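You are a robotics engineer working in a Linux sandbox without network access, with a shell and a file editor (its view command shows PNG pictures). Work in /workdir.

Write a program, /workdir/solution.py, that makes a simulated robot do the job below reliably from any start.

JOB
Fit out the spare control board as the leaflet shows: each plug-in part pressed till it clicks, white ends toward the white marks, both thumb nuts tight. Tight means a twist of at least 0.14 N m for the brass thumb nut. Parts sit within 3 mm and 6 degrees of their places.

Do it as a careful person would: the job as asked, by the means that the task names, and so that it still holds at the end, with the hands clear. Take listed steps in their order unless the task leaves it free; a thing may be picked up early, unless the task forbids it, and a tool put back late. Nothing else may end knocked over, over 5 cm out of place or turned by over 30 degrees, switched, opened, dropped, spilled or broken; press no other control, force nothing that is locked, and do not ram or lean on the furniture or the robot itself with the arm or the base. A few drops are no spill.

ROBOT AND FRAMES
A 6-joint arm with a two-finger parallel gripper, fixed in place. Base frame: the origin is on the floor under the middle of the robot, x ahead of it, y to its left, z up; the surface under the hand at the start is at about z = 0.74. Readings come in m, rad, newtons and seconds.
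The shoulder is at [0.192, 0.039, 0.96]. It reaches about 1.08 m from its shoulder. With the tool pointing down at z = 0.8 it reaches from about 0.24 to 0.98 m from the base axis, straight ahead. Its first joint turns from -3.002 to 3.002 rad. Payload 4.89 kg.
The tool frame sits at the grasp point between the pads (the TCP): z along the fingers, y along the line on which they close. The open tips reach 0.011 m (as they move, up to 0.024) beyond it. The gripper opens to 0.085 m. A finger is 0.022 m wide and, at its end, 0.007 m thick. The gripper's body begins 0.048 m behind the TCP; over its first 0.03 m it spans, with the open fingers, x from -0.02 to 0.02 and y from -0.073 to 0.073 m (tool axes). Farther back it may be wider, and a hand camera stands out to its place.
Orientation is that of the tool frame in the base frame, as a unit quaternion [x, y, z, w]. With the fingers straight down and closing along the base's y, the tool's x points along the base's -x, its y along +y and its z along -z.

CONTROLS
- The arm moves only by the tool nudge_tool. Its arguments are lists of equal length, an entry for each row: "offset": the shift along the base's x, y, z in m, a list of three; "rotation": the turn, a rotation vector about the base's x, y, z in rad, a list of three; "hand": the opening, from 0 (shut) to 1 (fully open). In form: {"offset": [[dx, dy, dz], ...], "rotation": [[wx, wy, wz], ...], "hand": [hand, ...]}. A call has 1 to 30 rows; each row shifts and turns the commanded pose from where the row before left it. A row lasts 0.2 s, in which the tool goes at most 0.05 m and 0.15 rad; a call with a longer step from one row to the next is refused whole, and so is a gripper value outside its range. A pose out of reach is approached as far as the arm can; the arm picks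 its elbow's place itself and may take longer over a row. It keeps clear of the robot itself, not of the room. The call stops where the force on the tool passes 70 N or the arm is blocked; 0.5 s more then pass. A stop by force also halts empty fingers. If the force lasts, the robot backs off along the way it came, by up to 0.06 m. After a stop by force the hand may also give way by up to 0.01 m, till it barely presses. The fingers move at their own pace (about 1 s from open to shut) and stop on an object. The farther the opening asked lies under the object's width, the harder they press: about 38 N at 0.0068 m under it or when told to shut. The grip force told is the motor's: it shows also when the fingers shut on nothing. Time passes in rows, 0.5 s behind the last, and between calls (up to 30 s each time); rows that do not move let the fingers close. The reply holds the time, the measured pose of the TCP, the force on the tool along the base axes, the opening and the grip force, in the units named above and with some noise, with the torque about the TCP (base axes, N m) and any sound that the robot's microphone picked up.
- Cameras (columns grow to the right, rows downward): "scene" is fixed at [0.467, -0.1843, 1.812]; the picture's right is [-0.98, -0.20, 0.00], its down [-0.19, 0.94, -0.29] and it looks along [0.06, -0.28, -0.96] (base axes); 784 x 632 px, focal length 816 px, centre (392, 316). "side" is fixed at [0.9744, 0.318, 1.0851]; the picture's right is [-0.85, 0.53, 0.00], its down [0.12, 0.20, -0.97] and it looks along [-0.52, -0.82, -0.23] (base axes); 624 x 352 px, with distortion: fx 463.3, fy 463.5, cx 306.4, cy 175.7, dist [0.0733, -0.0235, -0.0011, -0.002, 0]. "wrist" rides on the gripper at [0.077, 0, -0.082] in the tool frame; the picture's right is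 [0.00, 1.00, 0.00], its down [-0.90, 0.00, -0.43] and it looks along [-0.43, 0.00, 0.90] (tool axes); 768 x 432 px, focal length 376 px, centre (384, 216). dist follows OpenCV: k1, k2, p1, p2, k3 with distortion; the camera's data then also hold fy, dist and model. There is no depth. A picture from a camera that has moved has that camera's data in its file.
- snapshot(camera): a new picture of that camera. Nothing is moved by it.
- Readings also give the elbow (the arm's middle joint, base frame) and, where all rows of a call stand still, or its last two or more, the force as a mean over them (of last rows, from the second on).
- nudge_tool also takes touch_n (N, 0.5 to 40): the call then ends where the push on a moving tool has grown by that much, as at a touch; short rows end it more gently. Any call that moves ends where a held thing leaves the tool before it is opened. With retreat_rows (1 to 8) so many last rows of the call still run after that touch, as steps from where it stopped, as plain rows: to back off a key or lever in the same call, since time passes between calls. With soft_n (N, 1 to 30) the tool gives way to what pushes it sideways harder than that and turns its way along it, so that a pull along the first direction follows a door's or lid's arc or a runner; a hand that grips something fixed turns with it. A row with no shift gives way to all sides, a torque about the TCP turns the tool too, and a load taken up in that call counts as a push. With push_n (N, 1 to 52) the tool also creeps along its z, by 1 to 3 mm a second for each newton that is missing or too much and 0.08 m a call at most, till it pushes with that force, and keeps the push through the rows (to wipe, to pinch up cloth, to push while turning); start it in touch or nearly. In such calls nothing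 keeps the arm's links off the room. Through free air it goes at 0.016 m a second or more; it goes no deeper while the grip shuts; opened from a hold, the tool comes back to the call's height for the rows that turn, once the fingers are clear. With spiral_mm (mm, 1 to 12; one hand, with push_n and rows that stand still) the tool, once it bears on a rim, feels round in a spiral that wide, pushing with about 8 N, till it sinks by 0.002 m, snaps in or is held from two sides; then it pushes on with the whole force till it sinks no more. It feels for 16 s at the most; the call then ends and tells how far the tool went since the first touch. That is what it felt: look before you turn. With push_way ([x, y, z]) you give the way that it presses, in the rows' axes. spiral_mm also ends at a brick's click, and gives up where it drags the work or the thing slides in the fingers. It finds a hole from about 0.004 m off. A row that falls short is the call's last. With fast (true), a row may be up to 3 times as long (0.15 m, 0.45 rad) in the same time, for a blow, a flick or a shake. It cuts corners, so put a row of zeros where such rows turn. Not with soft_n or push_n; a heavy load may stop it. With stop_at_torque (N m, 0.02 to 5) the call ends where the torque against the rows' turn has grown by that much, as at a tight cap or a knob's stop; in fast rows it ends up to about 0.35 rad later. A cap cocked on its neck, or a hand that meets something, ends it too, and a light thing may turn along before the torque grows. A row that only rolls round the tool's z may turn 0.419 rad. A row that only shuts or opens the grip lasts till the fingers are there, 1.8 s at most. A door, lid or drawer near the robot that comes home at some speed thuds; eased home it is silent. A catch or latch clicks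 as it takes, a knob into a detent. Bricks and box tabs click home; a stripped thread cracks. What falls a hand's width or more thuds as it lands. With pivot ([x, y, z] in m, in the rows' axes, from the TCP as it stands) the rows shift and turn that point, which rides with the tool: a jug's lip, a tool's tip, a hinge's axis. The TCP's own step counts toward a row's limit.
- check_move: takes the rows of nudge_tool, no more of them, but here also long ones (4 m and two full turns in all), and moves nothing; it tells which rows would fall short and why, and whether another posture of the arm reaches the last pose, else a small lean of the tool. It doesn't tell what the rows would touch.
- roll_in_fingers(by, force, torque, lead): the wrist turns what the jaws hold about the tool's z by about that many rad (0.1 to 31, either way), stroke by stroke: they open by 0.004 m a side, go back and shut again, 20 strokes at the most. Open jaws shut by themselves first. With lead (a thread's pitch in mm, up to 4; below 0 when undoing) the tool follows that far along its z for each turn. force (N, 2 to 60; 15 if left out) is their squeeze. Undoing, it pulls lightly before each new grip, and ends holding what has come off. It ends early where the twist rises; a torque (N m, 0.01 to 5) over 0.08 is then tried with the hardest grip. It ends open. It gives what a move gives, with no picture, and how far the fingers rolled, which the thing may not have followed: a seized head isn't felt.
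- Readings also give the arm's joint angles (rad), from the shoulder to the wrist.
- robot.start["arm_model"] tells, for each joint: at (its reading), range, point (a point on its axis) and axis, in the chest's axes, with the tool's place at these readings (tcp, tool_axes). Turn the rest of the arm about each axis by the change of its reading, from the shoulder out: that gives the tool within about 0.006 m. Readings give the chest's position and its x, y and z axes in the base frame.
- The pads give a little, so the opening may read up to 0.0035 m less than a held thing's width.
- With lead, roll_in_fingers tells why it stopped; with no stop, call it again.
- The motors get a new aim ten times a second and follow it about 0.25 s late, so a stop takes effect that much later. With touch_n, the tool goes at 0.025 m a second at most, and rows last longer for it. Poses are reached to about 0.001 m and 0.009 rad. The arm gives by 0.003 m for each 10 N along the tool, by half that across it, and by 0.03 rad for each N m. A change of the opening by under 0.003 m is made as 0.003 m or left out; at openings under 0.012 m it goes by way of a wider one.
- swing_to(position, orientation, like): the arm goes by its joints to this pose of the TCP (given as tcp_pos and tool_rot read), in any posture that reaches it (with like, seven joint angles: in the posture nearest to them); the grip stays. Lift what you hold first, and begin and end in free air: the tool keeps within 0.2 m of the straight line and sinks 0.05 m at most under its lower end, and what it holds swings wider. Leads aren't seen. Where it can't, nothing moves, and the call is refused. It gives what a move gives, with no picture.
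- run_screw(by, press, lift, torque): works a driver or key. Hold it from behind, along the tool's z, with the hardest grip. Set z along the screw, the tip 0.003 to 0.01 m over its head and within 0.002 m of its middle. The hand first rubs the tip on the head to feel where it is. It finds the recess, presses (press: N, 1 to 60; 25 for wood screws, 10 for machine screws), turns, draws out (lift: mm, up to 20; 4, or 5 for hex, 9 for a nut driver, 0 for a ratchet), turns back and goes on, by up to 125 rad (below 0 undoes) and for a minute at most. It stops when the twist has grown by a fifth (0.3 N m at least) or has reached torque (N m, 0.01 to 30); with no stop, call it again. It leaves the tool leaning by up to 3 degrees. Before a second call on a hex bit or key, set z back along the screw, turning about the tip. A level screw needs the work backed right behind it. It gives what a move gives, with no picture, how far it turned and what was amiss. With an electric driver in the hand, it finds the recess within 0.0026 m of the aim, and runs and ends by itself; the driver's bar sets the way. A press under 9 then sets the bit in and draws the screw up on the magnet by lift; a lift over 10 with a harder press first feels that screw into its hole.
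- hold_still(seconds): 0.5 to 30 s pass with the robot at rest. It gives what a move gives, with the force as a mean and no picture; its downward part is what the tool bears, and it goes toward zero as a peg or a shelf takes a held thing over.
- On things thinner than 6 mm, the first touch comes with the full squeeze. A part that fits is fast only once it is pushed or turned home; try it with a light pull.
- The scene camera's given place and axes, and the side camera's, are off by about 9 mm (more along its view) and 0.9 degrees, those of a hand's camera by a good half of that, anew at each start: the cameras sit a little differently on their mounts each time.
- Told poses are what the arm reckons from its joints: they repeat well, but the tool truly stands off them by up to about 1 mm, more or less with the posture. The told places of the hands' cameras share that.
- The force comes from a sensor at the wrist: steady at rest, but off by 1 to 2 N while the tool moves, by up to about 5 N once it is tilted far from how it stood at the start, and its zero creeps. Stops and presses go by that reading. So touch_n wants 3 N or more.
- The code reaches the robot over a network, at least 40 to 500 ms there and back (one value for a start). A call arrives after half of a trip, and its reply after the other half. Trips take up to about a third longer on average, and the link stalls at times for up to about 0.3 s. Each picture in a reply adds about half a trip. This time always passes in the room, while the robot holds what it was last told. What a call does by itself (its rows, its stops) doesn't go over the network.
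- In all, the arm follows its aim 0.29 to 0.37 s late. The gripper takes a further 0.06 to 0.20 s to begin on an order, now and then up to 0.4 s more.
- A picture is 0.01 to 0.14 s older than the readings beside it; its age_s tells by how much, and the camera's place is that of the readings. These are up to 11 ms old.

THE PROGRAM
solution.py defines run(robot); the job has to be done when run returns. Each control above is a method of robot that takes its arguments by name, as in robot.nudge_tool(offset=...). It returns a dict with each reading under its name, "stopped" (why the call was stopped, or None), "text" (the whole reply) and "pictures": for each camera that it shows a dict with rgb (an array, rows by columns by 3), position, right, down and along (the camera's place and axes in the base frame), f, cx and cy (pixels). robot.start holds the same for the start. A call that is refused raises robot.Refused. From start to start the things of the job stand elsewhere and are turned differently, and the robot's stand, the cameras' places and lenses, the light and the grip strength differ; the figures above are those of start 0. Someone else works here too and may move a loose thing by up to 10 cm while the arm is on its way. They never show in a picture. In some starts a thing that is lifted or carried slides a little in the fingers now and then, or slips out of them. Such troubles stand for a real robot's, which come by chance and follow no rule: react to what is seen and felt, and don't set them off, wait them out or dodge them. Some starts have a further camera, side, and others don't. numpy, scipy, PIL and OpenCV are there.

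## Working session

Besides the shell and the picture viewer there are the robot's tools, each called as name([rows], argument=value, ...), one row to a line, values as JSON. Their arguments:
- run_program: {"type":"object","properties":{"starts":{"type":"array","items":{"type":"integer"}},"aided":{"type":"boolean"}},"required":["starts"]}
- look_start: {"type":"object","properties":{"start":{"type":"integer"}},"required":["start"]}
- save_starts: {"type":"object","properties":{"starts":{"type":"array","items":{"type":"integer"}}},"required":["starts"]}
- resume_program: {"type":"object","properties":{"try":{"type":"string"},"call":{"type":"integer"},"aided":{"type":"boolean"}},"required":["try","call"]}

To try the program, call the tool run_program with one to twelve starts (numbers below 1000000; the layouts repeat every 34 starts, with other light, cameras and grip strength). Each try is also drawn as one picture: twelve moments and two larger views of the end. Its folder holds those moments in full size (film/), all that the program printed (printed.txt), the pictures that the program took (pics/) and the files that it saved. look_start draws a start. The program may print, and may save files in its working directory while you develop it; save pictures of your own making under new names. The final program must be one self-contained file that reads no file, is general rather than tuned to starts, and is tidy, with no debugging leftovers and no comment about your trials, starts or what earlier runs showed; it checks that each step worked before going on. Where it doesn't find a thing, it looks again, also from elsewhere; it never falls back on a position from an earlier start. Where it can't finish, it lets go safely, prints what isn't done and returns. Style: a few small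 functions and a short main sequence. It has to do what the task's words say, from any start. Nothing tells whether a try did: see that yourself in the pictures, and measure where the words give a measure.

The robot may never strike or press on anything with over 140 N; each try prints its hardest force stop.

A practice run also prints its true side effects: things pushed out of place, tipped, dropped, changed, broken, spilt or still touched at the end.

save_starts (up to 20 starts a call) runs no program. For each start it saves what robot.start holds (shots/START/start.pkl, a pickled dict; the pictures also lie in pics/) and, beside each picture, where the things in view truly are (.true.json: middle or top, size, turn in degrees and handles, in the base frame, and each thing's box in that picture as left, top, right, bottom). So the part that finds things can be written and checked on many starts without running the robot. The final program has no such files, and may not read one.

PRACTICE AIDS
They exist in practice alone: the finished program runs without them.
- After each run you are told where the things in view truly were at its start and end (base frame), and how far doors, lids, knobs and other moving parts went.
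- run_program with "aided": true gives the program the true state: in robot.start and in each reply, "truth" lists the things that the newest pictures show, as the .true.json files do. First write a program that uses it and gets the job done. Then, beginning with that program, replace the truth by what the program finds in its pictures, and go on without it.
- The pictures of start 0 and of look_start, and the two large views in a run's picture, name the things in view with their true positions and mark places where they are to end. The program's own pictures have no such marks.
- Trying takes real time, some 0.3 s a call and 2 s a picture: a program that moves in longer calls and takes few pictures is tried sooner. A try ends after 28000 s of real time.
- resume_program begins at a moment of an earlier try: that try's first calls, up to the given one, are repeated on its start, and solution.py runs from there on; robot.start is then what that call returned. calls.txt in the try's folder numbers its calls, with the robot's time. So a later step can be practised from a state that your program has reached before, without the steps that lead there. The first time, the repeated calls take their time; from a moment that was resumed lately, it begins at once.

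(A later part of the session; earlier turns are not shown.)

```bash
cd /workdir && cat src/e_look.py src/f_parts.py src/g_bench.py
```

```text
# ---------------------------------------------------------------- looking

def viewpoints(arm, ground, target, distance, pitches=range(-10, 61, 12)):
    """Hand poses from which the camera looks at the target, and the directions they see it from."""
    yaw, pitch = lattice(np.arange(0, 360, 15), pitches).T
    hands = hand_down(yaw, pitch)
    cameras = hands @ arm.lens @ arm.mount
    ways = -unit(cameras[:, :3, 2] - 0.1 * cameras[:, :3, 1])
    hands[:, :3, 3] = target + ways * distance - cameras[:, :3, 3]
    sight = target + ways[:, None] * np.arange(12, distance, 4)[:, None]
    usable = arm.reaches(hands, ground) & (ground.room(hands, 85, 10) > 25) & (sight[..., 2] > ground.under(sight) - 4).all(1)
    return hands[usable], ways[usable]


def effort(arm, poses):
    """Roughly the seconds that it takes to get to each pose."""
    return abs(arm.posture(poses)[0] - arm.posture(arm.aim)[0]).max(-1) * 1.5


def look_at(arm, ground, target, distance, earlier=(), slant=0):
    """A view of the target from about that slant, away from the directions of the earlier views."""
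    for farther in (1, 1.15, 1.35, 1.7, 2.2):
        hands, ways = viewpoints(arm, ground, target, distance * farther)
        if len(hands):
            cost = abs(np.degrees(np.arccos(ways[:, 2])) - slant) + 3 * effort(arm, hands)
            for view in earlier:
                apart = np.degrees(np.arccos(np.clip(ways @ unit(view.pose[:3, 3] - target), -1, 1)))
                cost += 2 * np.maximum(1.6 * slant - apart, 0)
            arm.travel(hands[cost.argmin()], ground)
            break
    return arm.look()


def spots_of(view, colours, size):
    """Places on the table where the view shows a patch of the colours of about that size."""
    mask = np.float32(np.max([view.likeness(colour) for colour in colours], 0) > 0)
    rows, columns = np.nonzero(cv2.GaussianBlur(mask, (0, 0), size * view.focal / view.pose[2, 3]) > 0.5)
    return view.on_level(np.c_[columns, rows], 12) * [1, 1, 0]


def find_flat(shape, views, seeds, backdrop=(), first=15):
    """The best pose of a large thing among those that the seeds lead to by sliding on the table."""
    around = apply(seeds, shape.centre[None])[:, 0]
    evidence = [Evidence(shape, view, around, backdrop) for view in views]
    stages = [(first, 6, 100), (7, 10, 20), (3, 10, 5), (1.5, 10, 1)]
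    poses, scores = climb(evidence, seeds, FLAT, stages)
    return Thing(shape, poses[0]), scores[0]


def scatter(places, count=1500):
    return pose(place=places[RANDOM.integers(len(places), size=count)]) @ spin(Z, RANDOM.uniform(0, 360, count))


def pad_faces(opening):
    """The light side faces of the two pads that the wrist camera sees, as printed patches."""
    middle = finger_tip(opening) - 20.9
    return Shape([block(-middle, side * (opening / 2 + 4.1), 32.8, 5.2, 11, 11, METAL) for side in (-1, 1)], 1.2)


def sightings(thing, view):
    """Where the view shows the fitted thing's edges: model points and their pixels."""
    points = thing.shape.edges_seen(apply(inv(thing.pose), view.pose[:3, 3]))[0]
    pixels = view.project(apply(thing.pose, points))
    inside = ((pixels > 0) & (pixels < view.size)).all(1)
    return points[inside], pixels[inside]


def board_in(view):
    """The board's pose as this one view has it, or None."""
    seeds = shift(*RANDOM.normal(0, [12, 12, 8], (200, 3)).T) @ spin(Z, RANDOM.normal(0, 2, 200))
    evidence = [Evidence(BOARD, view, BOARD.corners)]
    board = Thing(BOARD, climb(evidence, seeds, [1, 1, 1, 0, 0, 0.5], [(6, 6, 20), (3, 8, 4), (1.5, 10, 1)])[0][0])
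    return board if refine(board, [view], reaches=(5, 4, 3, 2, 2, 2)) > 0.4 else None


def solve_mount(views):
    """The correction of the camera's mount and the board's pose that agree best with all views."""
    seen = [(view, *sightings(board, view)) for view in views if (board := board_in(view))]
    if len(seen) < 4:
        return None

    def unpack(values):
        return twisted(np.eye(4), values.reshape(2, 6) * np.repeat([1, 0.005], 3), np.zeros(3))

    def misfit(values):
        mount, board = unpack(values)
        errors = [Camera(view.told @ mount, view.focal, view.middle, view.size).project(apply(board, points)) - pixels
                  for view, points, pixels in seen]
        return np.r_[np.concatenate(errors)[::5].ravel(), 0.1 * values[:6], 5 * values[9:11]]

    return tuple(unpack(least_squares(misfit, np.zeros(12), loss="soft_l1", f_scale=0.5).x))


def finger_offset(view, hand, opening):
    """How far the pads show from where the hand's pose puts them, in the tool's axes."""
    expected = hand @ spin(Y, 90)
    pads = Thing(pad_faces(opening), expected)
    view.hide([])
    refine(pads, [view], ACROSS, (7, 5, 3), view.pose[:3, :3])
    refine(pads, [view], SHIFTS, (3, 2, 2))
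    return (pads.pose - expected)[:3, 3] @ hand[:3, :3]


def tour_board(arm, ground):
    """Views of the board from all sides, each with the hand's pose and opening."""
    for yaw, pitch, distance, arm.opening in (
            (90, 25, 240, 85), (180, 25, 210, 85), (270, 25, 240, 85), (0, 25, 210, 85),
            (0, 55, 190, 40), (90, 0, 190, 40), (180, 55, 190, 20), (270, 45, 190, 20)):
        hands, _ = viewpoints(arm, ground, 30 * Z, distance, [pitch])
        if len(hands):
            arm.travel(hands[angle_between(hands, hand_down(yaw, pitch)).argmin()], ground)
            yield arm.look(), arm.pose, arm.width
    arm.opening = 85


def calibrate(arm, ground):
    """Move the frame onto the board, and measure how the wrist camera and the fingers truly sit."""
    for swing in (-40, 80, -40):
        scene = View(arm.robot.snapshot(camera="scene")["pictures"]["scene"], arm.base)
        spots = spots_of(scene, (GREEN, TEAL), 30)
        board, score = find_flat(BOARD, [scene], scatter(spots)) if len(spots) else (None, 0)
        if score > 2:
            arm.rebase(board.pose)
            shots = list(tour_board(arm, ground))
            if solution := solve_mount([view for view, _, _ in shots]):
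                arm.mount, origin = solution
                for view, _, _ in shots:
                    view.pose = view.told @ arm.mount
                arm.fingers = shift(*np.median([finger_offset(*shot) for shot in shots], 0))
                arm.lens, arm.aim = inv(arm.fingers) @ arm.lens, arm.aim @ arm.fingers
                arm.rebase(origin)
                return True
        aside = arm.base @ spin(Z, swing) @ inv(arm.base) @ shift(z=max(330 - arm.aim[2, 3], 0)) @ arm.aim
        arm.travel(aside, Ground([]))
    return False


def find_fixtures(views, board):
    """The leaflet and the two holders; the hood, where it shows, points to its holder."""
    seeds = shift(*RANDOM.uniform([-150, 130], [150, 230], (500, 2)).T) @ spin(Z, RANDOM.uniform(-12, 12, 500))
    leaflet, _ = find_flat(LEAFLET, views, seeds @ spin(X, LEAFLET_LEAN), [board])
    anywhere = lattice(np.arange(-450, 500, 10), np.arange(-300, 200, 10), [0])
    anywhere = anywhere[(abs(anywhere[:, :2]) > [170, 130]).any(1)]
    holder, _ = find_flat(MODULE_HOLDER, views, scatter(anywhere, 3000), [board, leaflet])
    teal = np.concatenate([anywhere[::50]] + [spots_of(view, [TEAL], 8) for view in views])
    teal = teal[(abs(teal[:, :2]) > [150, 100]).any(1)]
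    hood, _ = find_flat(HOOD, views, shift(z=21) @ scatter(teal, 500), [board], 8)
    seeds = shift(z=-21) @ hood.pose @ spin(Z, np.repeat([90, -90], 50)) @ shift(x=RANDOM.normal(-29, 4, 100))
    return [leaflet, holder, find_flat(HOOD_HOLDER, views, seeds, [board, hood], 4)[0]]


# ---------------------------------------------------------------- kinds of parts

def grounded(shape, poses, level=0.0):
    """The poses raised or lowered till the shape stands on that level."""
    return shift(z=level - apply(poses, shape.corners)[..., 2].min(-1)) @ poses


def centred(shape, poses, places):
    return pose(poses[..., :3, :3], places - poses[..., :3, :3] @ shape.centre)


def face_grips(axis, width, low, high):
    """Tool poses whose pads cover enough of a face, and how poor a hold each of them gives."""
    low, high, tip = np.array(low), np.array(high), finger_tip(width)
    flip, angle, aside, depth = lattice([0, 180], np.arange(0, 360, 10), np.arange(-12, 13, 3),
                                        np.arange(-3, 14, 1.5)).T
    square = pose(np.c_[np.cross(axis, Z), axis, Z], (low + high) / 2)
    grips = square @ spin(Z, flip) @ spin(Y, angle) @ shift(aside, 0, depth - tip)
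    across, up = lattice(*[np.linspace(0.05, 0.95, 10)] * 2).T
    points = low + (high - low) * np.c_[across, across, up]
    local = apply(inv(grips), points)
    inside = np.minimum(11 - abs(local[..., 0]), tip - local[..., 2])
    share = ramp(inside, -0.3, 0.7)
    area = norm((high - low)[:2]) * (high - low)[2]
    off_centre = norm(share @ points / (share.sum(1, keepdims=True) + 1e-9) - points.mean(0), axis=1)
    costs = 2 * ramp(share.mean(1) * area, min(area, 200), 0) ** 2 + off_centre / 8 + (aside / 25) ** 2
    usable = (share.mean(1) * area > min(0.18 * area, 35)) & (inside.max(1) > 1.8)
    return grips[usable], np.full(usable.sum(), width), costs[usable]


class Kind:
    """A kind of part: the colours that betray it, its seats on the board, the ways it rests on a
    table, and its faces for the pads (closing axis, width and two corners). It looks alike after
    each of its turns about z. A kind that goes on the posts is held squarely from above."""

    def __init__(self, name, shape, colours, seats, rests, faces, turns=1, on_posts=False):
        self.name, self.shape, self.colours, self.faces, self.on_posts = name, shape, colours, faces, on_posts
        self.seats = [shift(*seat) for seat in seats]
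        self.rests = grounded(shape, np.array(rests))
        self.alike = spin(Z, np.arange(turns) * 360 / turns)

    @cached_property
    def grips(self):
        """Tool poses in the part's frame, their widths and their costs."""
        return [np.concatenate(column) for column in zip(*(face_grips(*face) for face in self.faces))]

    def nearest_rest(self, place):
        ups = (self.rests[:, None] @ self.alike)[..., 2, :3].reshape(-1, 3) @ place[:3, :3].T
        up = ups[ups[:, 2].argmax()]
        turn = spin(unit(np.cross(up, Z)), np.degrees(np.arccos(min(up[2], 1))))
        return centred(self.shape, turn @ place, apply(place, self.shape.centre))


DRIVERS = Kind("stepper driver", DRIVER, [PURPLE, BLACK], [(x, BACK_ROW, SEAT) for x in DRIVER_X],
               [*spin(Y, [0, 96, -96, 180]), *spin(X, [118, -93])],
               [(X, 16.6, (0, -11.3, 6), (0, 11.3, 12.7)), (Y, 22.7, (-8, 0, 6), (8, 0, 12.7))])
PROCESSORS = Kind("processor", PROCESSOR, [BLUE, BLACK], [(PROCESSOR_X, FRONT_ROW, SEAT)],
                  spin(Y, [0, 65, -65, 88, -88, 180]),
                  [(X, 20.8, (0, -12, 6), (0, 12, 12.8)), (Y, 48.6, (-10, 0, 6), (10, 0, 12.8))])
RELAYS = Kind("relay", RELAY, [ORANGE], [(x, FRONT_ROW, SEAT) for x in RELAY_X],
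              [*spin(Y, [0, 90, 180]), spin(X, 90)],
              [(X, 17, (0, -10, 6), (0, 10, 28)), (Y, 20, (-8.5, 0, 6), (8.5, 0, 28))], 2)
FUSES = [Kind(f"{COLOURS[colour]} fuse", fuse_shape(colour), [colour], [(x, FRONT_ROW, SEAT)], spin(Y, [87]),
              [(Y, 19.2, (-2.3, 0, 6), (2.3, 0, 18.5)), (X, 5, (0, -9, 6), (0, 9, 18.5))], 2)
         for colour, x in FUSE_X.items()]
HOODS = Kind("hood", HOOD, [TEAL], [(0, BACK_ROW, 43)], spin(Y, [0]), [(Y, 44, (-11, 0, 1), (11, 0, 13))], 2, True)
NUTS = Kind("thumb nut", NUT, [BRASS], [(x, BACK_ROW, 56) for x in POST_X], spin(Y, [0, 90, 180]),
            [(Y, 21.7, (-3, 0, 4.5), (3, 0, 13.5))], 16, True)
KINDS = [DRIVERS, PROCESSORS, RELAYS, *FUSES, HOODS, NUTS]


class Part(Thing):
    def __init__(self, kind, place):
        super().__init__(kind.shape, place)
        self.kind, self.merit, self.held, self.seated = kind, 0.0, None, False


def fit_part(kind, views, spot, backdrop, ground, expected=None):
    """The part near the spot in the pose that best suits the views, the ground and what was expected."""
    shape, rough = kind.shape, max(3, kind.shape.radius / 15)
    evidence = [Evidence(shape, view, spot + 12 * DIRECTIONS, backdrop) for view in views]

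    def search(turns, freedom, count):
        seeds = centred(shape, turns, spot + RANDOM.normal(0, rough, (len(turns), 3)))
        seeds = seeds if freedom is FREE else grounded(shape, seeds, ground.under(spot, int(shape.radius / 7)))
        stages = [(rough, 4, 40 * count), (rough / 1.5, 7, 15 * count), (1.2, 9, 4 * count), (0.6, 10, count)]
        return [Part(kind, found) for found in climb(evidence, seeds, freedom, stages)[0]]

    tumbled = search(pose(Rotation.random(2000, RANDOM).as_matrix()), FREE, 8)
    resting = [Part(kind, kind.nearest_rest(tumbled[0].pose))]
    resting += [search(spin(Z, np.arange(0, 360, 3)) @ rest, FLAT, 1)[0] for rest in kind.rests]
    resting += [] if expected is None else [Part(kind, expected)]
    fits = tumbled + resting
    merit = np.array([refine(fit, views, LEVEL if fit in resting else FREE) for fit in fits])
    poses = np.array([fit.pose for fit in fits])
    for each in evidence:
        each.blur(0)
    on_level = np.ptp(ground.under(apply(poses, shape.edge_samples[0]), 2), axis=1) < 1
    gaps = ground.gap(poses, shape.edge_samples[0], 0)
    merit += rate(evidence, poses) + [fit in resting for fit in fits] * (0.1 + 0.4 * on_level)
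    merit -= 0.3 * ramp(abs(gaps), 1.5, 3.5) + 0.5 * ramp(abs(gaps), 7, 12)
    if expected is not None:
        merit += 0.4 * ramp(angle_between(poses, expected), 25, 10)
    best = merit.argmax()
    if on_level[best] and abs(gaps[best]) < 2:
        fits[best].pose = shift(z=-gaps[best]) @ poses[best]
    fits[best].merit = merit[best]
    return fits[best]


# ---------------------------------------------------------------- what lies where

def raster(columns, rows):
    return [np.array([x, y, 0]) for i, y in enumerate(rows) for x in columns[::(-1) ** i]]


def cells_around(middle, half_x, half_y):
    return np.stack(np.meshgrid(np.arange(-half_x, half_x, 2), np.arange(-half_y, half_y, 2)), -1) + middle[:2]


TABLE_CELLS = cells_around(np.array([50, -15]), 540, 390)
SURVEY = raster((-370, -185, 0, 185, 370), (-250, -70, 110))
WIDE_SURVEY = raster((-420, -240, -60, 120, 300, 480), (-330, -150, 30, 240))
SURE, LIKELY = 2.45, 1.4
UNSEEN = [Thing(Shape([block(0, 148, 900, 297, -2, 0, NONE)], 10), shift(y=140) @ spin(X, LEAFLET_LEAN)),
          Thing(Shape([block(0, 0, 1400, 1000, 0, 30, NONE)], 10), np.eye(4))]


class Bench:
    """The things on the bench, as far as they are known."""

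    def __init__(self, arm):
        self.arm, self.board, self.parts = arm, Thing(BOARD, np.eye(4)), []
        self.fixtures = [self.board, *UNSEEN]

    def things(self, without=None):
        return [thing for thing in self.fixtures + self.parts if thing is not without]

    def ground(self, without=None):
        return Ground(self.things(without))

    def lacks(self, kind):
        return sum(part.kind is kind for part in self.parts) < len(kind.seats)

    def survey(self, targets, slant=0):
        ground = self.ground()
        return [look_at(self.arm, ground, target + Z * ground.under(target).clip(10, 35), 280, slant=slant)
                for target in targets]

    def stains(self, views, colours, cells):
        """The cells as points, and for each colour how much of each cell shows it unexplained."""
        height = self.ground().under(cells)
        points = np.dstack([cells, height + 7])
        found, seen = np.zeros((len(colours),) + height.shape), np.full(height.shape, 0.01)
        for view in views:
            depth, known = view.render(self.things())
            printed = np.isfinite(view.render([thing for thing in self.fixtures if thing.shape is LEAFLET])[0])
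            pixels, distance = np.float32(view.project(points)), view.depth(points)
            nearest = np.minimum(np.minimum(depth, view.cover_depth), 1e4)
            shows = (cv2.remap(nearest, pixels, None, cv2.INTER_NEAREST) > distance - 30) & (distance > 60)
            weight = shows * (height < 70) * (100 / norm(points - view.pose[:3, 3], axis=-1)) ** 4 * 100
            seen += weight
            for layer, colour in zip(found, colours):
                akin = np.isin(known, WARM) if colour in WARM else known == colour
                explained = cv2.dilate(np.uint8(akin | printed), np.ones((9, 9)))
                fresh = (view.likeness(colour) > 0.1) & (explained == 0)
                layer += weight * cv2.remap(cv2.blur(np.float32(fresh), (3, 3)), pixels, None, cv2.INTER_LINEAR)
        return points, dict(zip(colours, found / seen))

    def note_cloths(self, views):
        """Keep the hand well above any large green thing that no model accounts for."""
        points, stains = self.stains(views, [GREEN], TABLE_CELLS)
        cloth = cv2.GaussianBlur(stains[GREEN], (0, 0), 10) > 0.3
        for outline in cv2.findContours(np.uint8(cloth), cv2.RETR_EXTERNAL, cv2.CHAIN_APPROX_SIMPLE)[0]:
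            left, top, width, depth = cv2.boundingRect(outline)
            middle = points[top + depth // 2, left + width // 2]
            if min(width, depth) > 25:
                self.fixtures.append(Thing(Shape([block(*middle[:2], 2 * width, 2 * depth, 0, 80, NONE)], 10), np.eye(4)))

    def inspect(self, kind, spot, expected=None):
        """Look closely at the spot from three sides; gives the part of that kind that fits best, if any."""
        ground, size = self.ground(), max(kind.shape.radius, 28)
        distance = max(150, 2 * size)
        views = [look_at(self.arm, ground, spot, distance)]
        points, stains = self.stains(views, kind.colours, cells_around(spot, 1.5 * size, 1.5 * size))
        nearby = [peak for peak in peaks(kind, points, stains) if norm((peak - spot)[:2]) < size]
        if not nearby and expected is None:
            return None
        spot = nearby[0] if nearby else spot
        for _ in range(2):
            views.append(look_at(self.arm, ground, spot, distance, views, 35))
        return fit_part(kind, views, spot, self.things(), ground, expected)

    def admit(self, part, least):
        """Note a part that fits well enough, is lacking and has its place to itself."""
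        if part and part.merit > least and self.lacks(part.kind):
            if all(norm(other.centre - part.centre) > 9 for other in self.parts):
                self.parts.append(part)

    def search(self, kinds, views, least=LIKELY):
        """Inspect the places where the views hint at lacking parts; doubtful finds count last."""
        finds = []
        for kind in filter(self.lacks, kinds):
            points, stains = self.stains(views, kind.colours, TABLE_CELLS)
            for spot in peaks(kind, points, stains)[:len(kind.seats) + 4]:
                near = [part for part in self.parts + finds if norm((part.centre - spot)[:2]) < 16]
                if self.lacks(kind) and not any(part.kind is kind for part in near):
                    finds += filter(None, [self.inspect(kind, spot)])
                    self.admit(finds[-1] if finds else None, SURE)
        for part in sorted(finds, key=lambda part: -part.merit):
            self.admit(part, least)

    def find_lacking(self, kinds, *rounds, least=LIKELY):
        for targets, slant in (*rounds, (SURVEY, 25)):
            if any(map(self.lacks, kinds)):
                self.search(kinds, self.survey(targets, slant), least)
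        if any(map(self.lacks, kinds)):
            self.search(kinds, self.survey(WIDE_SURVEY))

    def find_again(self, part, least=LIKELY):
        """Forget where the part was and look for it, first there, then round about, then everywhere."""
        self.parts.remove(part)
        spot, level = part.centre, self.ground().under(part.centre, 8)
        lying = spot[2] < level + part.shape.radius
        spot[2] = spot[2] if lying else level + 8
        self.admit(self.inspect(part.kind, spot, part.pose if lying else None), least)
        around = [spot * [1, 1, 0] + offset for offset in raster((-50, 50), (-50, 50))]
        self.find_lacking([part.kind], (around, 0), (SURVEY, 0), least=least)

    def take_stock(self):
        views = self.survey(SURVEY)
        self.fixtures = [self.board, *find_fixtures(views, self.board)]
        self.note_cloths(views)
        plainest_first = [HOODS, PROCESSORS, RELAYS, NUTS, *FUSES, DRIVERS]
        self.search(plainest_first, views)
        self.find_lacking(plainest_first)


def peaks(kind, points, stains):
    """Where the kind's colours gather, the likeliest places first."""
    places = []
    for colour in kind.colours:
        sigma = 0.2 * kind.shape.radius
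        area = cv2.GaussianBlur(stains[colour], (0, 0), sigma) * 8 * np.pi * sigma ** 2
        top = (area == cv2.dilate(area, np.ones((9, 9)))) & (area > {PURPLE: 1.5, BLACK: 40}.get(colour, 8))
        places += list(points[top][np.argsort(-area[top])])
    return places
```

```bash
cd /workdir && cat src/h_plan.py src/i_work.py
```

```text
# ---------------------------------------------------------------- choosing grips

Move = namedtuple("Move", "hand width opening goal release to_seat")
CLEARANCES = ((4, 0, 4), (5, 1, 1.2), (8, 2, 0.4), (12, 3, 0))
REGRASP = 1.5


def way_out(hands):
    """The steepest way up along which the fingers slide off what they hold."""
    across = hands[..., :3, 1]
    return unit(Z - across * across[..., 2:])


def hold_costs(arm, kind, places, ground, clearances=CLEARANCES, allowed=True, ample=0.5):
    """For each place of a part and each grip: what holding it there costs, infinity where the hand
    does not fit or reach, and how far the jaws can open there."""
    grips, widths, poorness = kind.grips
    costs, openings = np.full((2, len(places), len(grips)), np.inf)
    down, across = places[:, 2, :3] @ grips[:, :3, 2].T, places[:, 2, :3] @ grips[:, :3, 1].T
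    place, grip = np.nonzero((down < -0.3) & (abs(across) < 0.8) & allowed)
    hands = places[place] @ grips[grip]
    live = apply(hands, np.array([[-11, 0, 21], [11, 0, 21], [97, 0, -62]]))[..., 2].min(1) > -3
    slack = live - 0.5
    for height in (0, 50):
        slack[live] = np.minimum(slack[live], arm.slack(shift(z=height) @ hands[live], ground))
        live = slack > 0
    strain = poorness[grip] + (lean(hands) / 75) ** 2 + 0.5 * ramp(slack, 0.15, 0)
    for width in set(widths):
        left = np.flatnonzero(live & (widths[grip] == width))
        for extra, margin, penalty in clearances:
            room = np.minimum(*(ground.room(hands[left], width + more, margin) for more in (0, extra)))
            slanted = np.flatnonzero(abs(hands[left, 2, 1]) > 0.15)
            lifted = pose(place=20 * way_out(hands[left[slanted]])) @ hands[left[slanted]]
            room[slanted] = np.minimum(room[slanted], ground.room(lifted, width + extra, margin))
            left, room = left[room > 0.3], room[room > 0.3]
            cost = penalty + strain[left] + ample * ramp(room, 2, 0.3)
            better = cost < costs[place[left], grip[left]]
            cells = place[left[better]], grip[left[better]]
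            costs[cells], openings[cells] = cost[better], width + extra
    return costs, openings


def seat_costs(arm, kind, seats, ground):
    """As hold_costs, for pressing a part home, which wants a firm and upright hold."""
    grips, _, poorness = kind.grips
    square = (lean(grips) < 1) & (norm(grips[:, :2, 3], axis=1) < 0.5)
    costs, openings = hold_costs(arm, kind, seats, ground, CLEARANCES, square if kind.on_posts else lean(grips) < 45, 1.5)
    return costs + poorness + (lean(grips) / 30) ** 2, openings


def openness(arm, places, ground):
    """How free of other things the places are, how handy for the arm and how far from the table's edges."""
    reach = norm(places[:, :2] - arm.base[:2, 3], axis=1)
    clear = sum(ground.under(places, margin) == 0 for margin in (25, 40, 60, 80, 110))
    awkward = np.interp(reach, [380, 520, 740, 900, 1200], [6, 0, 0, 5, 9])
    return clear - awkward - 8 * ramp(abs(places[:, 0]), 350, 450) - 8 * ramp(places[:, 1], -280, -360)


def stations(arm, part, ground):
    """The ways a part can rest on an open patch of table."""
    spots = lattice(np.arange(-350, 400, 10), np.arange(-280, -100, 10), [0])
    detour = norm(spots, axis=1) + norm(spots - part.centre, axis=1)
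    spot = spots[(openness(arm, spots, ground) - detour / 300).argmax()]
    turns = (spin(Z, np.arange(0, 360, 30))[:, None] @ part.kind.rests).reshape(-1, 4, 4)
    return grounded(part.shape, centred(part.shape, turns, spot))


def plan_move(arm, part, seat, ground, shy):
    """The first move on the cheapest way to the seat, through regrasps on the table where needed;
    with no seat, a move onto the table. Shyness varies the choice when a move has gone wrong."""
    kind = part.kind
    grips, widths, _ = kind.grips
    starts, goals = part.pose @ kind.alike, (kind.seats[0] if seat is None else seat) @ kind.alike
    now, openings = hold_costs(arm, kind, starts, ground)
    now = now + shy * RANDOM.uniform(size=now.shape)
    final, releases = seat_costs(arm, kind, goals, ground)
    direct = final.min(0)
    if seat is None or (now + direct).min() > REGRASP:
        halts = stations(arm, part, ground)
        there, widest = hold_costs(arm, kind, halts, ground, CLEARANCES[-1:])
        onward = np.minimum(direct, 50)
        for _ in range(3):
            through = there + REGRASP + (there + onward).min(1, initial=60)[:, None]
            onward = np.minimum(onward, through.min(0))
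        final, releases = np.r_[final + (np.inf if seat is None else 0), through], np.r_[releases, widest]
        goals = np.r_[goals, halts]
    total = now + final.min(0)
    start, grip = np.unravel_index(total.argmin(), total.shape)
    goal = final[:, grip].argmin()
    if np.isinf(total[start, grip]):
        return None
    return Move(starts[start] @ grips[grip], widths[grip], openings[start, grip], goals[goal] @ grips[grip],
                releases[goal, grip], goal < len(starts))


def finger_strokes(arm, part, ground, way, length):
    """Of the strokes of one finger that push the part that far along the way, the best: its two
    ends and the jaws' opening; None where there is no room for any."""
    own, best = Ground([part]), (-np.inf, None)
    behind = ((part.centre - apply(part.pose, part.shape.corners)) @ way).max()
    turn, pitch, aside, back = lattice(np.arange(0, 360, 30), np.arange(-45, 46, 15), (-6, 0, 6), (2, 5, 10)).T
    for opening, half_thickness, finger in ((0, 7.5, 0), (60, 3.75, 33.75)):
        hands = hand_down(heading(way) + turn, pitch)
        lead = abs(way @ hands[:, :3, :2]) @ [11, half_thickness] + back
        hands[:, :3, 3] = (part.centre - np.outer(behind + lead, way) + np.outer(aside, np.cross(Z, way))
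                           - hands[:, :3, :3] @ [0, finger, finger_tip(opening)])
        strokes = pose(place=np.multiply.outer(np.outer(np.linspace(0, 1, 6), length + back), way)) @ hands
        strokes[..., 2, 3] += 1.5 - ground.room(strokes, opening, 2).min(0)
        touching = pose(place=np.outer(back + 6, way)) @ strokes[0]
        bite = -own.gap(touching, hand_points(opening)[0], 0)
        usable = (bite > 2.5) & (own.room(strokes[0], opening, 1) > 0) & arm.reaches(strokes, ground).all(0)
        merit = np.where(usable, np.minimum(bite, 8) - abs(aside) / 3 - abs(pitch) / 20 - back / 5, -np.inf)
        if merit.max() > best[0]:
            best = merit.max(), (*strokes[[0, -1], merit.argmax()], opening)
    return best[1]


def plan_shove(arm, part, ground):
    """A finger stroke that pushes the part toward where it is easier to grip, or None."""
    bearing, lengths = lattice(np.arange(0, 360, 15), (10, 22, 40)).T
    ways = spin(Z, bearing)[:, :3, 0]
    trails = pose(place=np.multiply.outer(np.linspace(0, 1, 10), ways * lengths[:, None])) @ part.pose
    gaps = ground.gap(trails, part.shape.edge_samples[0], 0)
    free = np.flatnonzero(gaps.min(0) > min(gaps[0, 0], 0) - 1.5)
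    ends = trails[-1, free]
    merit = (openness(arm, apply(ends, part.shape.centre[None])[:, 0], ground) + lengths[free] / 40
             - hold_costs(arm, part.kind, ends, ground)[0].min(1, initial=8) + RANDOM.uniform(size=len(free)))
    strokes = (finger_strokes(arm, part, ground, ways[i], lengths[i]) for i in free[np.argsort(-merit)])
    return next(filter(None, strokes), None)


# ---------------------------------------------------------------- handling a part

class Setback(Exception):
    """A step did not go as planned."""


def require(condition, trouble):
    if not condition:
        raise Setback(trouble)


def on_stud(part):
    return part.kind is NUTS and any(norm((part.pose - seat)[:3, 3] / [3, 3, 8]) < 1 for seat in NUTS.seats)


def turn_nut(arm, way):
    """Screw the nut in the jaws down till it is tight (way 1) or up till it is off (way -1)."""
    for _ in range(6):
        arm.reply = arm.robot.roll_in_fingers(by=25 * way, force=30, torque=0.25 if way > 0 else 0.6, lead=0.8 * way)
        arm.aim, arm.opening = arm.pose, arm.width
        if way > 0 and "torque asked" in (arm.reply["stopped"] or ""):
            return
        if way < 0 and arm.width < 24:
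            return arm.grip(0)
    raise Setback("it does not turn as it should")


def pick_up(bench, part, move):
    """Grip the part and lift it; gives its place in the hand as it was planned."""
    arm, ground, way = bench.arm, bench.ground(part), way_out(move.hand)
    held = inv(move.hand) @ part.pose
    arm.opening = move.opening
    require(arm.travel(shift(*way * 35) @ move.hand, bench.ground()), "the way to it is barred")
    require(track(part, arm.look(), ACROSS, bench.things(part)) < 3.5, "it does not lie where it did")
    hand = part.pose @ inv(held)
    room = ground.room(move.hand, move.opening, 0)
    if room < 3 and ground.room(move.hand, move.opening, 2) > room - 0.5:
        require(arm.close_in(hand, way, (15, 7, 3)), "the fingers met something")
        if arm.feel(way, 6 + room):
            arm.move(shift(z=room) @ arm.aim)
        hand[2, 3] = arm.pose[2, 3]
    else:
        require(arm.close_in(hand, way, (15, 6, 2, 0)), "the fingers met something")
    miss = (inv(arm.pose) @ hand)[:3, 3] * [1, 0, 1]
    arm.grip(0)
    require(abs(arm.width - move.width) < 2.5, "the jaws did not close on it squarely")
    if on_stud(part):
        turn_nut(arm, -1)
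    part.held = shift(*miss) @ held
    arm.load = apply(part.held, part.shape.corners)
    require(arm.move(shift(*way * 35) @ arm.aim, 7), "it did not come up")
    return held


def carry(bench, part, goal):
    """Bring the part over its goal; gives the view from there and how far it has slid in the fingers."""
    arm = bench.arm
    arrived = arm.travel(shift(z=20) @ goal @ inv(part.held), bench.ground(part))
    require(arrived and arm.width > 2, "it was lost on the way")
    view = arm.look()
    part.pose = arm.pose @ part.held
    slid = track(part, view, UP_DOWN)
    part.held = inv(arm.pose) @ part.pose
    return view, slid


def release(arm, part, opening):
    part.pose, part.held, arm.load = arm.pose @ part.held, None, None
    arm.move(arm.pose)
    arm.grip(opening)
    arm.move(shift(z=40) @ arm.aim, 8)


def lower(arm, part, hand, opening):
    """Set the held part down by touch."""
    if arm.close_in(hand, Z, (12, 5)):
        arm.feel(Z, 12)
    release(arm, part, opening)


def true_seat(bench, view, seat):
    """The seat as this close view has it."""
    board = Thing(BOARD, np.eye(4))
    view.hide(view.cover + bench.parts)
    support = refine(board, [view], LEVEL, (5, 3, 2, 2))
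    seen = board.pose @ seat
    return seen if support > 0.35 and norm((seen - seat)[:3, 3]) < 3 else seat


def press_home(arm, hand):
    clicks = arm.clicks
    arm.close_in(hand, Z, (14, 10, 7.5))
    for force in (22, 22, 30):
        if arm.clicks == clicks and arm.width > 2:
            arm.follow([arm.aim] * 3, push_n=force, push_way=[0, 0, -1], spiral_mm=3)
            arm.aim = arm.pose
    require(arm.clicks > clicks, "it did not click")


def lay_on_posts(arm, kind, hand):
    if arm.close_in(hand, Z, (16, 13, 11.5)):
        arm.feel(Z, 15)
    require(arm.pose[2, 3] - hand[2, 3] < (2.5 if kind is HOODS else 7.8), "it caught on a stud")
    require(arm.width > 2, "it fell from the fingers")


def confirm(bench, part, seat):
    """See that the part sits in the seat: at a glance where a click has told so, else from three sides."""
    part.pose = seat
    if part.kind.on_posts or track(part, bench.arm.look(), ACROSS) > 2:
        bench.parts.remove(part)
        fit = bench.inspect(part.kind, apply(seat, part.shape.centre), seat)
        bench.parts.append(part)
        require(norm(fit.centre - apply(seat, part.shape.centre)) < 2, "it does not sit in its place")
    part.pose, part.seated = seat, True


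def carry_out(bench, part, move):
    arm = bench.arm
    goal = move.goal @ pick_up(bench, part, move)
    view, slid = carry(bench, part, goal)
    if not move.to_seat:
        return lower(arm, part, goal @ inv(part.held), move.release)
    require(slid < 2.5, "it has slid in the fingers")
    hand = true_seat(bench, view, goal) @ inv(part.held)
    if part.kind.on_posts:
        lay_on_posts(arm, part.kind, hand)
    else:
        press_home(arm, hand)
    if part.kind is NUTS:
        turn_nut(arm, 1)
    release(arm, part, max(move.release, arm.width))
    confirm(bench, part, goal)


def shove(bench, part):
    """Push the part with a finger to where the jaws have more room."""
    arm = bench.arm
    stroke = plan_shove(arm, part, bench.ground(part))
    require(stroke, "the fingers find no room at it")
    start, end, arm.opening = stroke
    require(arm.travel(shift(z=30) @ start, bench.ground()), "the way to it is barred")
    require(arm.close_in(start, Z, (15, 6, 2, 0)), "the fingers met something")
    arm.move(end @ inv(start) @ arm.aim, 4, touch_n=6)
    part.pose = shift(*(arm.pose - start)[:2, 3] * 0.8) @ part.pose
    arm.move(shift(*unit((start - end)[:3, 3]) * 2) @ arm.aim)
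    arm.move(shift(z=35) @ arm.aim, 8)


def recover(bench, part):
    """After a setback: lay down what the hand still holds, and get the hand clear."""
    arm, ground = bench.arm, bench.ground(part)
    if part.held is not None and arm.opening == 0 and arm.width > 2:
        arm.move(shift(z=25) @ arm.pose, 5)
        hands = stations(arm, part, ground) @ inv(part.held)
        merit = 100 * arm.reaches(hands, ground) + 10 * ground.room(hands, arm.width, 3).clip(-30, 0) - lean(hands) / 10
        if arm.width > 2 and arm.travel(shift(z=25) @ hands[merit.argmax()], ground):
            return lower(arm, part, hands[merit.argmax()], arm.width + 10)
    if part.held is not None:
        release(arm, part, arm.width + 4)
    else:
        arm.grip(max(arm.opening, arm.width + 4))
        arm.move(shift(*way_out(arm.aim) * 35) @ arm.aim, 7)


# ---------------------------------------------------------------- the job

def on_board(part):
    return not part.seated and (abs(part.centre[:2]) < [133, 86]).all()


def bring(bench, kind, seat, wanted=lambda part: not part.seated):
    """Bring a wanted part of the kind to the seat, or with no seat onto the table; says whether it got there."""
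    arm, setbacks = bench.arm, 0
    for _ in range(24):
        parts = sorted((part for part in bench.parts if part.kind is kind and wanted(part)),
                       key=lambda part: norm(part.centre - arm.pose[:3, 3]))
        if not parts:
            return seat is None
        moves = ((part, plan_move(arm, part, seat, bench.ground(part), 0.5 * setbacks)) for part in parts)
        part, move = next((pair for pair in moves if pair[1]), (parts[setbacks % len(parts)], None))
        try:
            if move is None or (setbacks % 4 == 3 and not kind.on_posts):
                shove(bench, part)
            else:
                carry_out(bench, part, move)
            setbacks = 0
        except Setback as trouble:
            print(f"{kind.name}: {trouble}")
            setbacks += 1
            recover(bench, part)
        if part.seated:
            return True
        bench.find_again(part, SURE if setbacks % 3 == 2 else LIKELY)
    return False


def fit_out(bench):
    """Work through the leaflet's steps; gives the names of the parts that are not in place."""
    for kind in KINDS:
        bring(bench, kind, None, on_board)
    undone = []
    for kind in KINDS:
        for seat in kind.seats[sum(part.seated and part.kind is kind for part in bench.parts):]:
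            if (kind.on_posts and undone) or not bring(bench, kind, seat):
                undone.append(kind.name)
    return undone


def run(robot):
    arm = Arm(robot)
    bench = Bench(arm)
    if not calibrate(arm, bench.ground()):
        print("Nothing is done: the control board was not found.")
        return
    bench.take_stock()
    undone = fit_out(bench)
    arm.move(shift(z=100) @ arm.aim)
    print("Not done: " + ", ".join(undone) if undone else "The board is fitted out.")
```

```bash
cd /workdir && cat dev/stub.py dev/harness.py dev/sum.py dev/lg.sh dev/ed.py dev/lib.py; nproc; free -g; df -h /workdir
```

```text
import sys; sys.path.insert(0,'/workdir/dev')
from harness import run
import glob,time,pickle,resource,traceback,os
for _f in sorted(glob.glob('/workdir/src/?_*.py')): exec(compile(open(_f).read(),_f,'exec'))
np.set_printoptions(precision=1,suppress=True,linewidth=200)
LOG=open('log.txt','w'); S=dict(arm=None,n=0,t0=time.time(),bench=None,truth={})
def log(*a):
    print('[%d]'%S['n'],*a,file=LOG,flush=True)
_print=print
def overlay(view,things,sc=1,crop=None,col=(0,255,0),txt=''):
    im=cv2.resize(view.rgb[...,::-1],None,fx=sc,fy=sc,interpolation=cv2.INTER_CUBIC)
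    for t in things:
        p=t.shape.edges_seen(apply(inv(t.pose),view.pose[:3,3]))[0]
        for q in view.project(apply(t.pose,p)):
            if abs(q).max()<5000: cv2.circle(im,tuple(map(int,np.round((q+.5)*sc-.5))),0,col,1)
    if crop is not None: im=cv2.getRectSubPix(im,(int(crop[1]*sc),)*2,tuple(map(float,np.clip(view.project(crop[0]),0,view.size)*sc)))
    if txt: cv2.putText(im,txt,(3,13),0,.45,(0,255,255),1)
    return im
os.makedirs('ov',exist_ok=True)
def save(tag,im): cv2.imwrite('ov/%04d_%s.jpg'%(S['n'],tag),im,[cv2.IMWRITE_JPEG_QUALITY,92])
def tilt_of(P): return np.degrees(np.arccos(np.clip(P[2,2],-1,1)))
def sg(H): return '%+d'%(lean(H)*np.sign(H[2,0]+1e-6))
class Proxy:
    def __init__(s,r): s.r=r; s.start=r.start; s.Refused=r.Refused
    def __getattr__(s,name):
        def call(**k):
            rep=getattr(s.r,name)(**k); S['n']+=1
            if name!='snapshot':
                extra=[l.split(';')[0].replace('the force on the tool changed by as much as was asked','touch') for l in rep['text'].split('\n') if l and not l.startswith(('t:','tcp_pos','tool_rot','wrist_force','torque:','gripper_w','finger_f','joint','elbow','chest','truth','mean force','force on the tool changed'))]
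                if extra: log('   ',name,'|'.join(extra)[:230],'F',np.array(rep['wrist_force']),'w %.1f'%(rep['gripper_width']*1000))
            if 'truth' in rep and name=='snapshot':
                tr=rep['truth']; S['truth']=tr['things'] if isinstance(tr,dict) else tr
            return rep
        return call
def true_near(c):
    T=[t for t in S['truth'] if max(t.get('size',[1]))<.23]
    if not T: return ''
    d=[apply(S['arm'].base,np.multiply(t['centre'],1000))-c for t in T]; i=np.argmin(norm(d,axis=1))
    return 'TRUE %s d%s tilt %s'%(T[i]['name'][:6],d[i],T[i]['tilt'])
def wrap(name,after=None,before=None,owner=None):
    f=getattr(owner,name) if owner else globals()[name]
    def g(*a,**k):
        pre=before(*a,**k) if before else None
        r=f(*a,**k)
        if after: after(r,pre,*a,**k)
        return r
    setattr(owner,name,g) if owner else globals().__setitem__(name,g)
wrap('__init__',lambda r,p,self,arm:S.update(arm=arm,bench=self),owner=Bench)
wrap('calibrate',lambda r,p,arm,g:log('cal',r,'base',arm.base[:3,3],'fingers',arm.fingers[:3,3],'mount',arm.mount[:3,3],'cpu %d'%time.process_time()))
wrap('find_fixtures',lambda r,p,V,b:(log('fixtures',[(t.pose[:2,3].round().tolist(),round(heading(t.pose[:3,0]))) for t in r],'cpu %d'%time.process_time())))
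wrap('note_cloths',lambda r,p,self,V:log('cloths',[(t.shape.corners.min(0),t.shape.corners.max(0)) for t in self.fixtures[4:]]),owner=Bench)
wrap('take_stock',lambda r,p,self:log('stock',len(self.parts),'cpu %d real %d rss %d'%(time.process_time(),time.time()-S['t0'],resource.getrusage(0).ru_maxrss/1e3)),owner=Bench)
os.makedirs('fits',exist_ok=True)
def a_fit(part,p,kind,views,spot,backdrop,ground,expected=None):
    log('  fit',kind.name,'at',part.centre,'tilt %d merit %.2f'%(tilt_of(part.pose),part.merit),'off %.0f'%norm(part.centre-spot),true_near(part.centre))
    save('fit',np.hstack([overlay(v,[part],1.5,(part.centre,130 if kind is not HOODS else 330)) for v in views]))
    dump_state('fits',dict(kind=KINDS.index(kind),spot=spot,expected=expected,pose=part.pose,merit=part.merit,truth=S['truth'],
        views=[dict(jpg=cv2.imencode('.jpg',v.rgb,[cv2.IMWRITE_JPEG_QUALITY,97,cv2.IMWRITE_JPEG_SAMPLING_FACTOR,0x111111])[1],pose=v.pose,focal=v.focal,middle=v.middle,hand=v.cover[0].pose,width=v.width) for v in views]))
wrap('fit_part',a_fit)
wrap('look',lambda v,p,arm:setattr(v,'width',arm.width),owner=Arm)
wrap('inspect',lambda r,p,self,kind,spot,*a:r or log('  inspect NO',kind.name,spot),owner=Bench)
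wrap('survey',lambda r,p,self,t,slant=0:log('  survey',len(t),slant),owner=Bench)
def a_plan(mv,p,arm,part,seat,g,shy):
    if mv is None: return log('PLAN',part.kind.name,part.centre,'NONE')
    goal=mv.goal@inv(mv.hand)@part.pose
    log('PLAN',part.kind.name,part.centre.round(),'tilt %d'%tilt_of(part.pose),f'pick {sg(mv.hand)} w{mv.width:.0f}+{mv.opening-mv.width:.0f} -> {sg(mv.goal)} +{mv.release-mv.width:.0f}','SEAT' if mv.to_seat else 'rest%d'%tilt_of(goal),goal[:2,3].round(),'tip',apply(inv(part.pose)@mv.hand,Z*finger_tip(mv.width)))
wrap('plan_move',a_plan)
def a_track(r,pre,thing,view,*a):
    log('  track %.1f'%r,'shift',thing.centre-pre,true_near(thing.centre)); save('track',overlay(view,[thing],2,(thing.centre,130 if thing.shape is not HOOD else 330)))
wrap('track',a_track,lambda thing,*a:thing.centre)
wrap('true_seat',lambda r,p,b,view,seat:log('  seat shift',(r-seat)[:3,3]))
wrap('close_in',lambda r,p,arm,goal,way,d:log('  close_in',r,'miss',(arm.pose-shift(*way*d[-1])@goal)[:3,3],'%.1f deg'%angle_between(arm.pose,goal)),owner=Arm)
wrap('grip',lambda r,p,arm,o:o==0 and log('  grip w %.1f'%arm.width,'F',np.array(arm.reply['wrist_force'])),owner=Arm)
for _n in ('press_home','lay_on_posts'):
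    wrap(_n,lambda r,p,arm,*a,_n=_n:log('  ',_n,'at',(arm.pose-a[-1])[:3,3]))
wrap('plan_shove',lambda r,p,arm,part,g:log('SHOVE',part.kind.name,part.centre,r and (sg(r[0]),(r[1]-r[0])[:2,3],r[2])))
def print(*a,**k):
    if 'file' in k: return _print(*a,**k)
    log('PRINT',*a)
    if str(a[0]).startswith(('Not','The','[')): _print(*a)
_run=run
def run(robot):
    try: _run(Proxy(robot))
    except Exception: log(traceback.format_exc()); _print('CRASH',traceback.format_exc()[-300:])
    log('END cpu %d real %d rss %d'%(time.process_time(),time.time()-S['t0'],resource.getrusage(0).ru_maxrss/1e3))

NAMED=dict(BOARD=BOARD,LEAFLET=LEAFLET,MODULE_HOLDER=MODULE_HOLDER,HOOD_HOLDER=HOOD_HOLDER)
def dump_state(folder='state',extra=None):
    b=S['bench']; os.makedirs(folder,exist_ok=True)
    fx=[(next((k for k,v in NAMED.items() if v is t.shape),None) or (t.shape.corners.min(0),t.shape.corners.max(0)),t.pose) for t in b.fixtures]
    pickle.dump(({k:v for k,v in b.arm.__dict__.items() if k not in('robot',)}|{'reply':{k:v for k,v in b.arm.reply.items() if k not in('pictures','truth')}},fx,[(KINDS.index(p.kind),p.pose,p.seated) for p in b.parts],extra),open(folder+'/%04d.pkl'%S['n'],'wb'))
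def load_state(f,robot=None):
    d,fx,ps=pickle.load(open(f,'rb'))[:3]; arm=Arm.__new__(Arm); arm.clicks=0; arm.__dict__.update(d); arm.robot=robot
    if robot is not None and 'tcp_pos' in robot.start: arm.reply=robot.start
    b=Bench(arm)
    b.fixtures=[b.board]+[Thing(NAMED[n] if isinstance(n,str) else Shape([block(*(n[0]+n[1])[:2]/2,*(n[1]-n[0])[:2],n[0][2],n[1][2],NONE)],10),P) for n,P in fx[1:]]
    for k,P,s in ps: p=Part(KINDS[k],P); p.seated=s; b.parts.append(p)
    return b
wrap('plan_move',before=lambda *a:dump_state())
def resume(f,what=None):
    def go(robot):
        S['n']=int(os.path.basename(f)[:4])
        try:
            b=load_state(f,Proxy(robot)); print(what(b) if what else fit_out(b))
        except Exception: log(traceback.format_exc()); _print('CRASH',traceback.format_exc()[-300:])
    return go
import sys,glob,re,collections
for d in sorted(glob.glob('/workdir/runs/%s_start*'%sys.argv[1]),key=lambda d:int(d.split('start')[-1])):
    L=open(d+'/log.txt').read().split('\n')
    print(d.split('/')[-1],[l for l in L if 'END' in l],'plans',sum('PLAN' in l for l in L),'surveys',sum(' survey ' in l for l in L),'shoves',sum('SHOVE' in l for l in L))
    print('    ','; '.join(l.replace('PRINT ','') for l in L if 'PRINT' in l)[:900])
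    for l in L:
        m=re.search(r'fit (.*) at .* tilt (\d+) merit (\S+) .*TRUE (.{6}) d\[(.*)\] tilt (\d+)',l)
        if m and float(m[3])>1.4 and (max(abs(float(x)) for x in m[5].split())>2.5 or abs(int(m[2])-int(m[6]))>8): print('     MISFIT',re.sub(' +',' ',l))
        if re.search('crack|Traceback|Error|blocked|passe[sd] 70|out of reach',l): print('     !!',l[:200])
#!/bin/bash
# lg.sh run from to
sed 's/; the commanded pose[^|F]*//; s/the force on the tool changed by as much as was asked/touch/; s/nudge_tool //; s/  */ /g' /workdir/runs/$1/log.txt | awk -v a=$2 -v b=$3 '{n=substr($1,2)+0; if ($1 !~ /^\[[0-9]+\]$/ || (n>=a && n<=b)) print}' | cut -c1-190
def sub(f,a,b):
    f='/workdir/src/'+f if not f.startswith('/') else f
    s=open(f).read(); assert s.count(a)>=1,(f,a); open(f,'w').write(s.replace(a,b,1))
import glob,sys,pickle,json,time
sys.path.insert(0,'/workdir')
from mont import mont
for _f in sorted(glob.glob('/workdir/src/?_*.py')): exec(compile(open(_f).read(),_f,'exec'))
np.set_printoptions(precision=2,suppress=True,linewidth=170)
def overlay(view,things,sc=1,crop=None,col=(0,255,0),txt=''):
    im=cv2.resize(view.rgb[...,::-1],None,fx=sc,fy=sc,interpolation=cv2.INTER_CUBIC)
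    for t in things:
        p=t.shape.edges_seen(apply(inv(t.pose),view.pose[:3,3]))[0]
        for q in view.project(apply(t.pose,p)):
            if abs(q).max()<5000: cv2.circle(im,tuple(map(int,np.round((q+.5)*sc-.5))),0,col,1)
    if crop is not None: im=cv2.getRectSubPix(im,(int(crop[1]*sc),)*2,tuple(map(float,np.clip(view.project(crop[0]),0,view.size)*sc)))
    if txt: cv2.putText(im,txt,(3,13),0,.45,(0,255,255),1)
    return im
def start(s): return pickle.load(open(f'/workdir/shots/{s}/start.pkl','rb'))
def load(s):
    d=pickle.load(open(sorted(glob.glob(f'/workdir/runs/*_start{s}/data.pkl'))[-1],'rb'))
    return d
def mkview(p,base,mount=np.eye(4)):
    v=View(dict(p,rgb=cv2.imdecode(p['png'],1)),base,mount,[Thing(Shape(finger_prisms(p['width']),2),base@p['hand'])]); v.tag=p['tag']; v.width=p['width']; v.truth=p['truth']; return v
STARTS=[36,37,40,42,44,48,50,53,58,61,64,65]
KN={'step':DRIVERS,'proc':PROCESSORS,'oran':RELAYS,'red ':FUSES[0],'blue':FUSES[1],'yell':FUSES[2],'bras':NUTS}
def cases():
    for s,n,c,tilt,yaw,P,base,mount,fx in pickle.load(open('/workdir/dev/parts.pkl','rb')):
        yield s,n,c,tilt,yaw,(lambda:[mkview(p,base,mount) for p in P]),[Thing(BOARD,np.eye(4)),Thing(MODULE_HOLDER,fx[1]),Thing(HOOD,fx[2]),Thing(HOOD_HOLDER,fx[3])]
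def tilt_of(P): return np.degrees(np.arccos(np.clip(P[2,2],-1,1)))
NAMED=dict(BOARD=BOARD,LEAFLET=LEAFLET,MODULE_HOLDER=MODULE_HOLDER,HOOD_HOLDER=HOOD_HOLDER)
def load_state(run,n,folder='state'):
    f='/workdir/runs/%s/%s/%04d.pkl'%(run,folder,n)
    d,fx,ps,*ex=pickle.load(open(f,'rb')); arm=Arm.__new__(Arm); arm.__dict__.update(d)
    b=Bench(arm); b.extra=ex and ex[0]
    b.fixtures=[b.board]+[Thing(NAMED[n] if isinstance(n,str) else Shape([block(*(n[0]+n[1])[:2]/2,*(n[1]-n[0])[:2],n[0][2],n[1][2],NONE)],10),P) for n,P in fx[1:]]
    for k,P,s in ps: p=Part(KINDS[k],P); p.seated=s; b.parts.append(p)
    return b
def near(b,x,y): return min(b.parts,key=lambda p:norm(p.centre[:2]-[x,y]))
def sg(H): return '%+d'%(lean(H)*np.sign(H[2,0]+1e-6))
def say(part,mv):
    if mv is None: return print('NONE')
    goal=mv.goal@inv(mv.hand)@part.pose
    print('PLAN',part.kind.name,part.centre.round(),'tilt %d'%tilt_of(part.pose),f'pick {sg(mv.hand)} w{mv.width:.0f}+{mv.opening-mv.width:.0f} -> {sg(mv.goal)} +{mv.release-mv.width:.0f}','SEAT' if mv.to_seat else 'rest%d'%tilt_of(goal),goal[:2,3].round(),'tip',apply(inv(part.pose)@mv.hand,Z*finger_tip(mv.width)))
2
               total        used        free      shared  buff/cache   available
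Mem:               3           0           3           0           0           3
Swap:              0           0           0
Filesystem      Size  Used Avail Use% Mounted on
/dev/vda        252G  4.0G   78G   5% /
```

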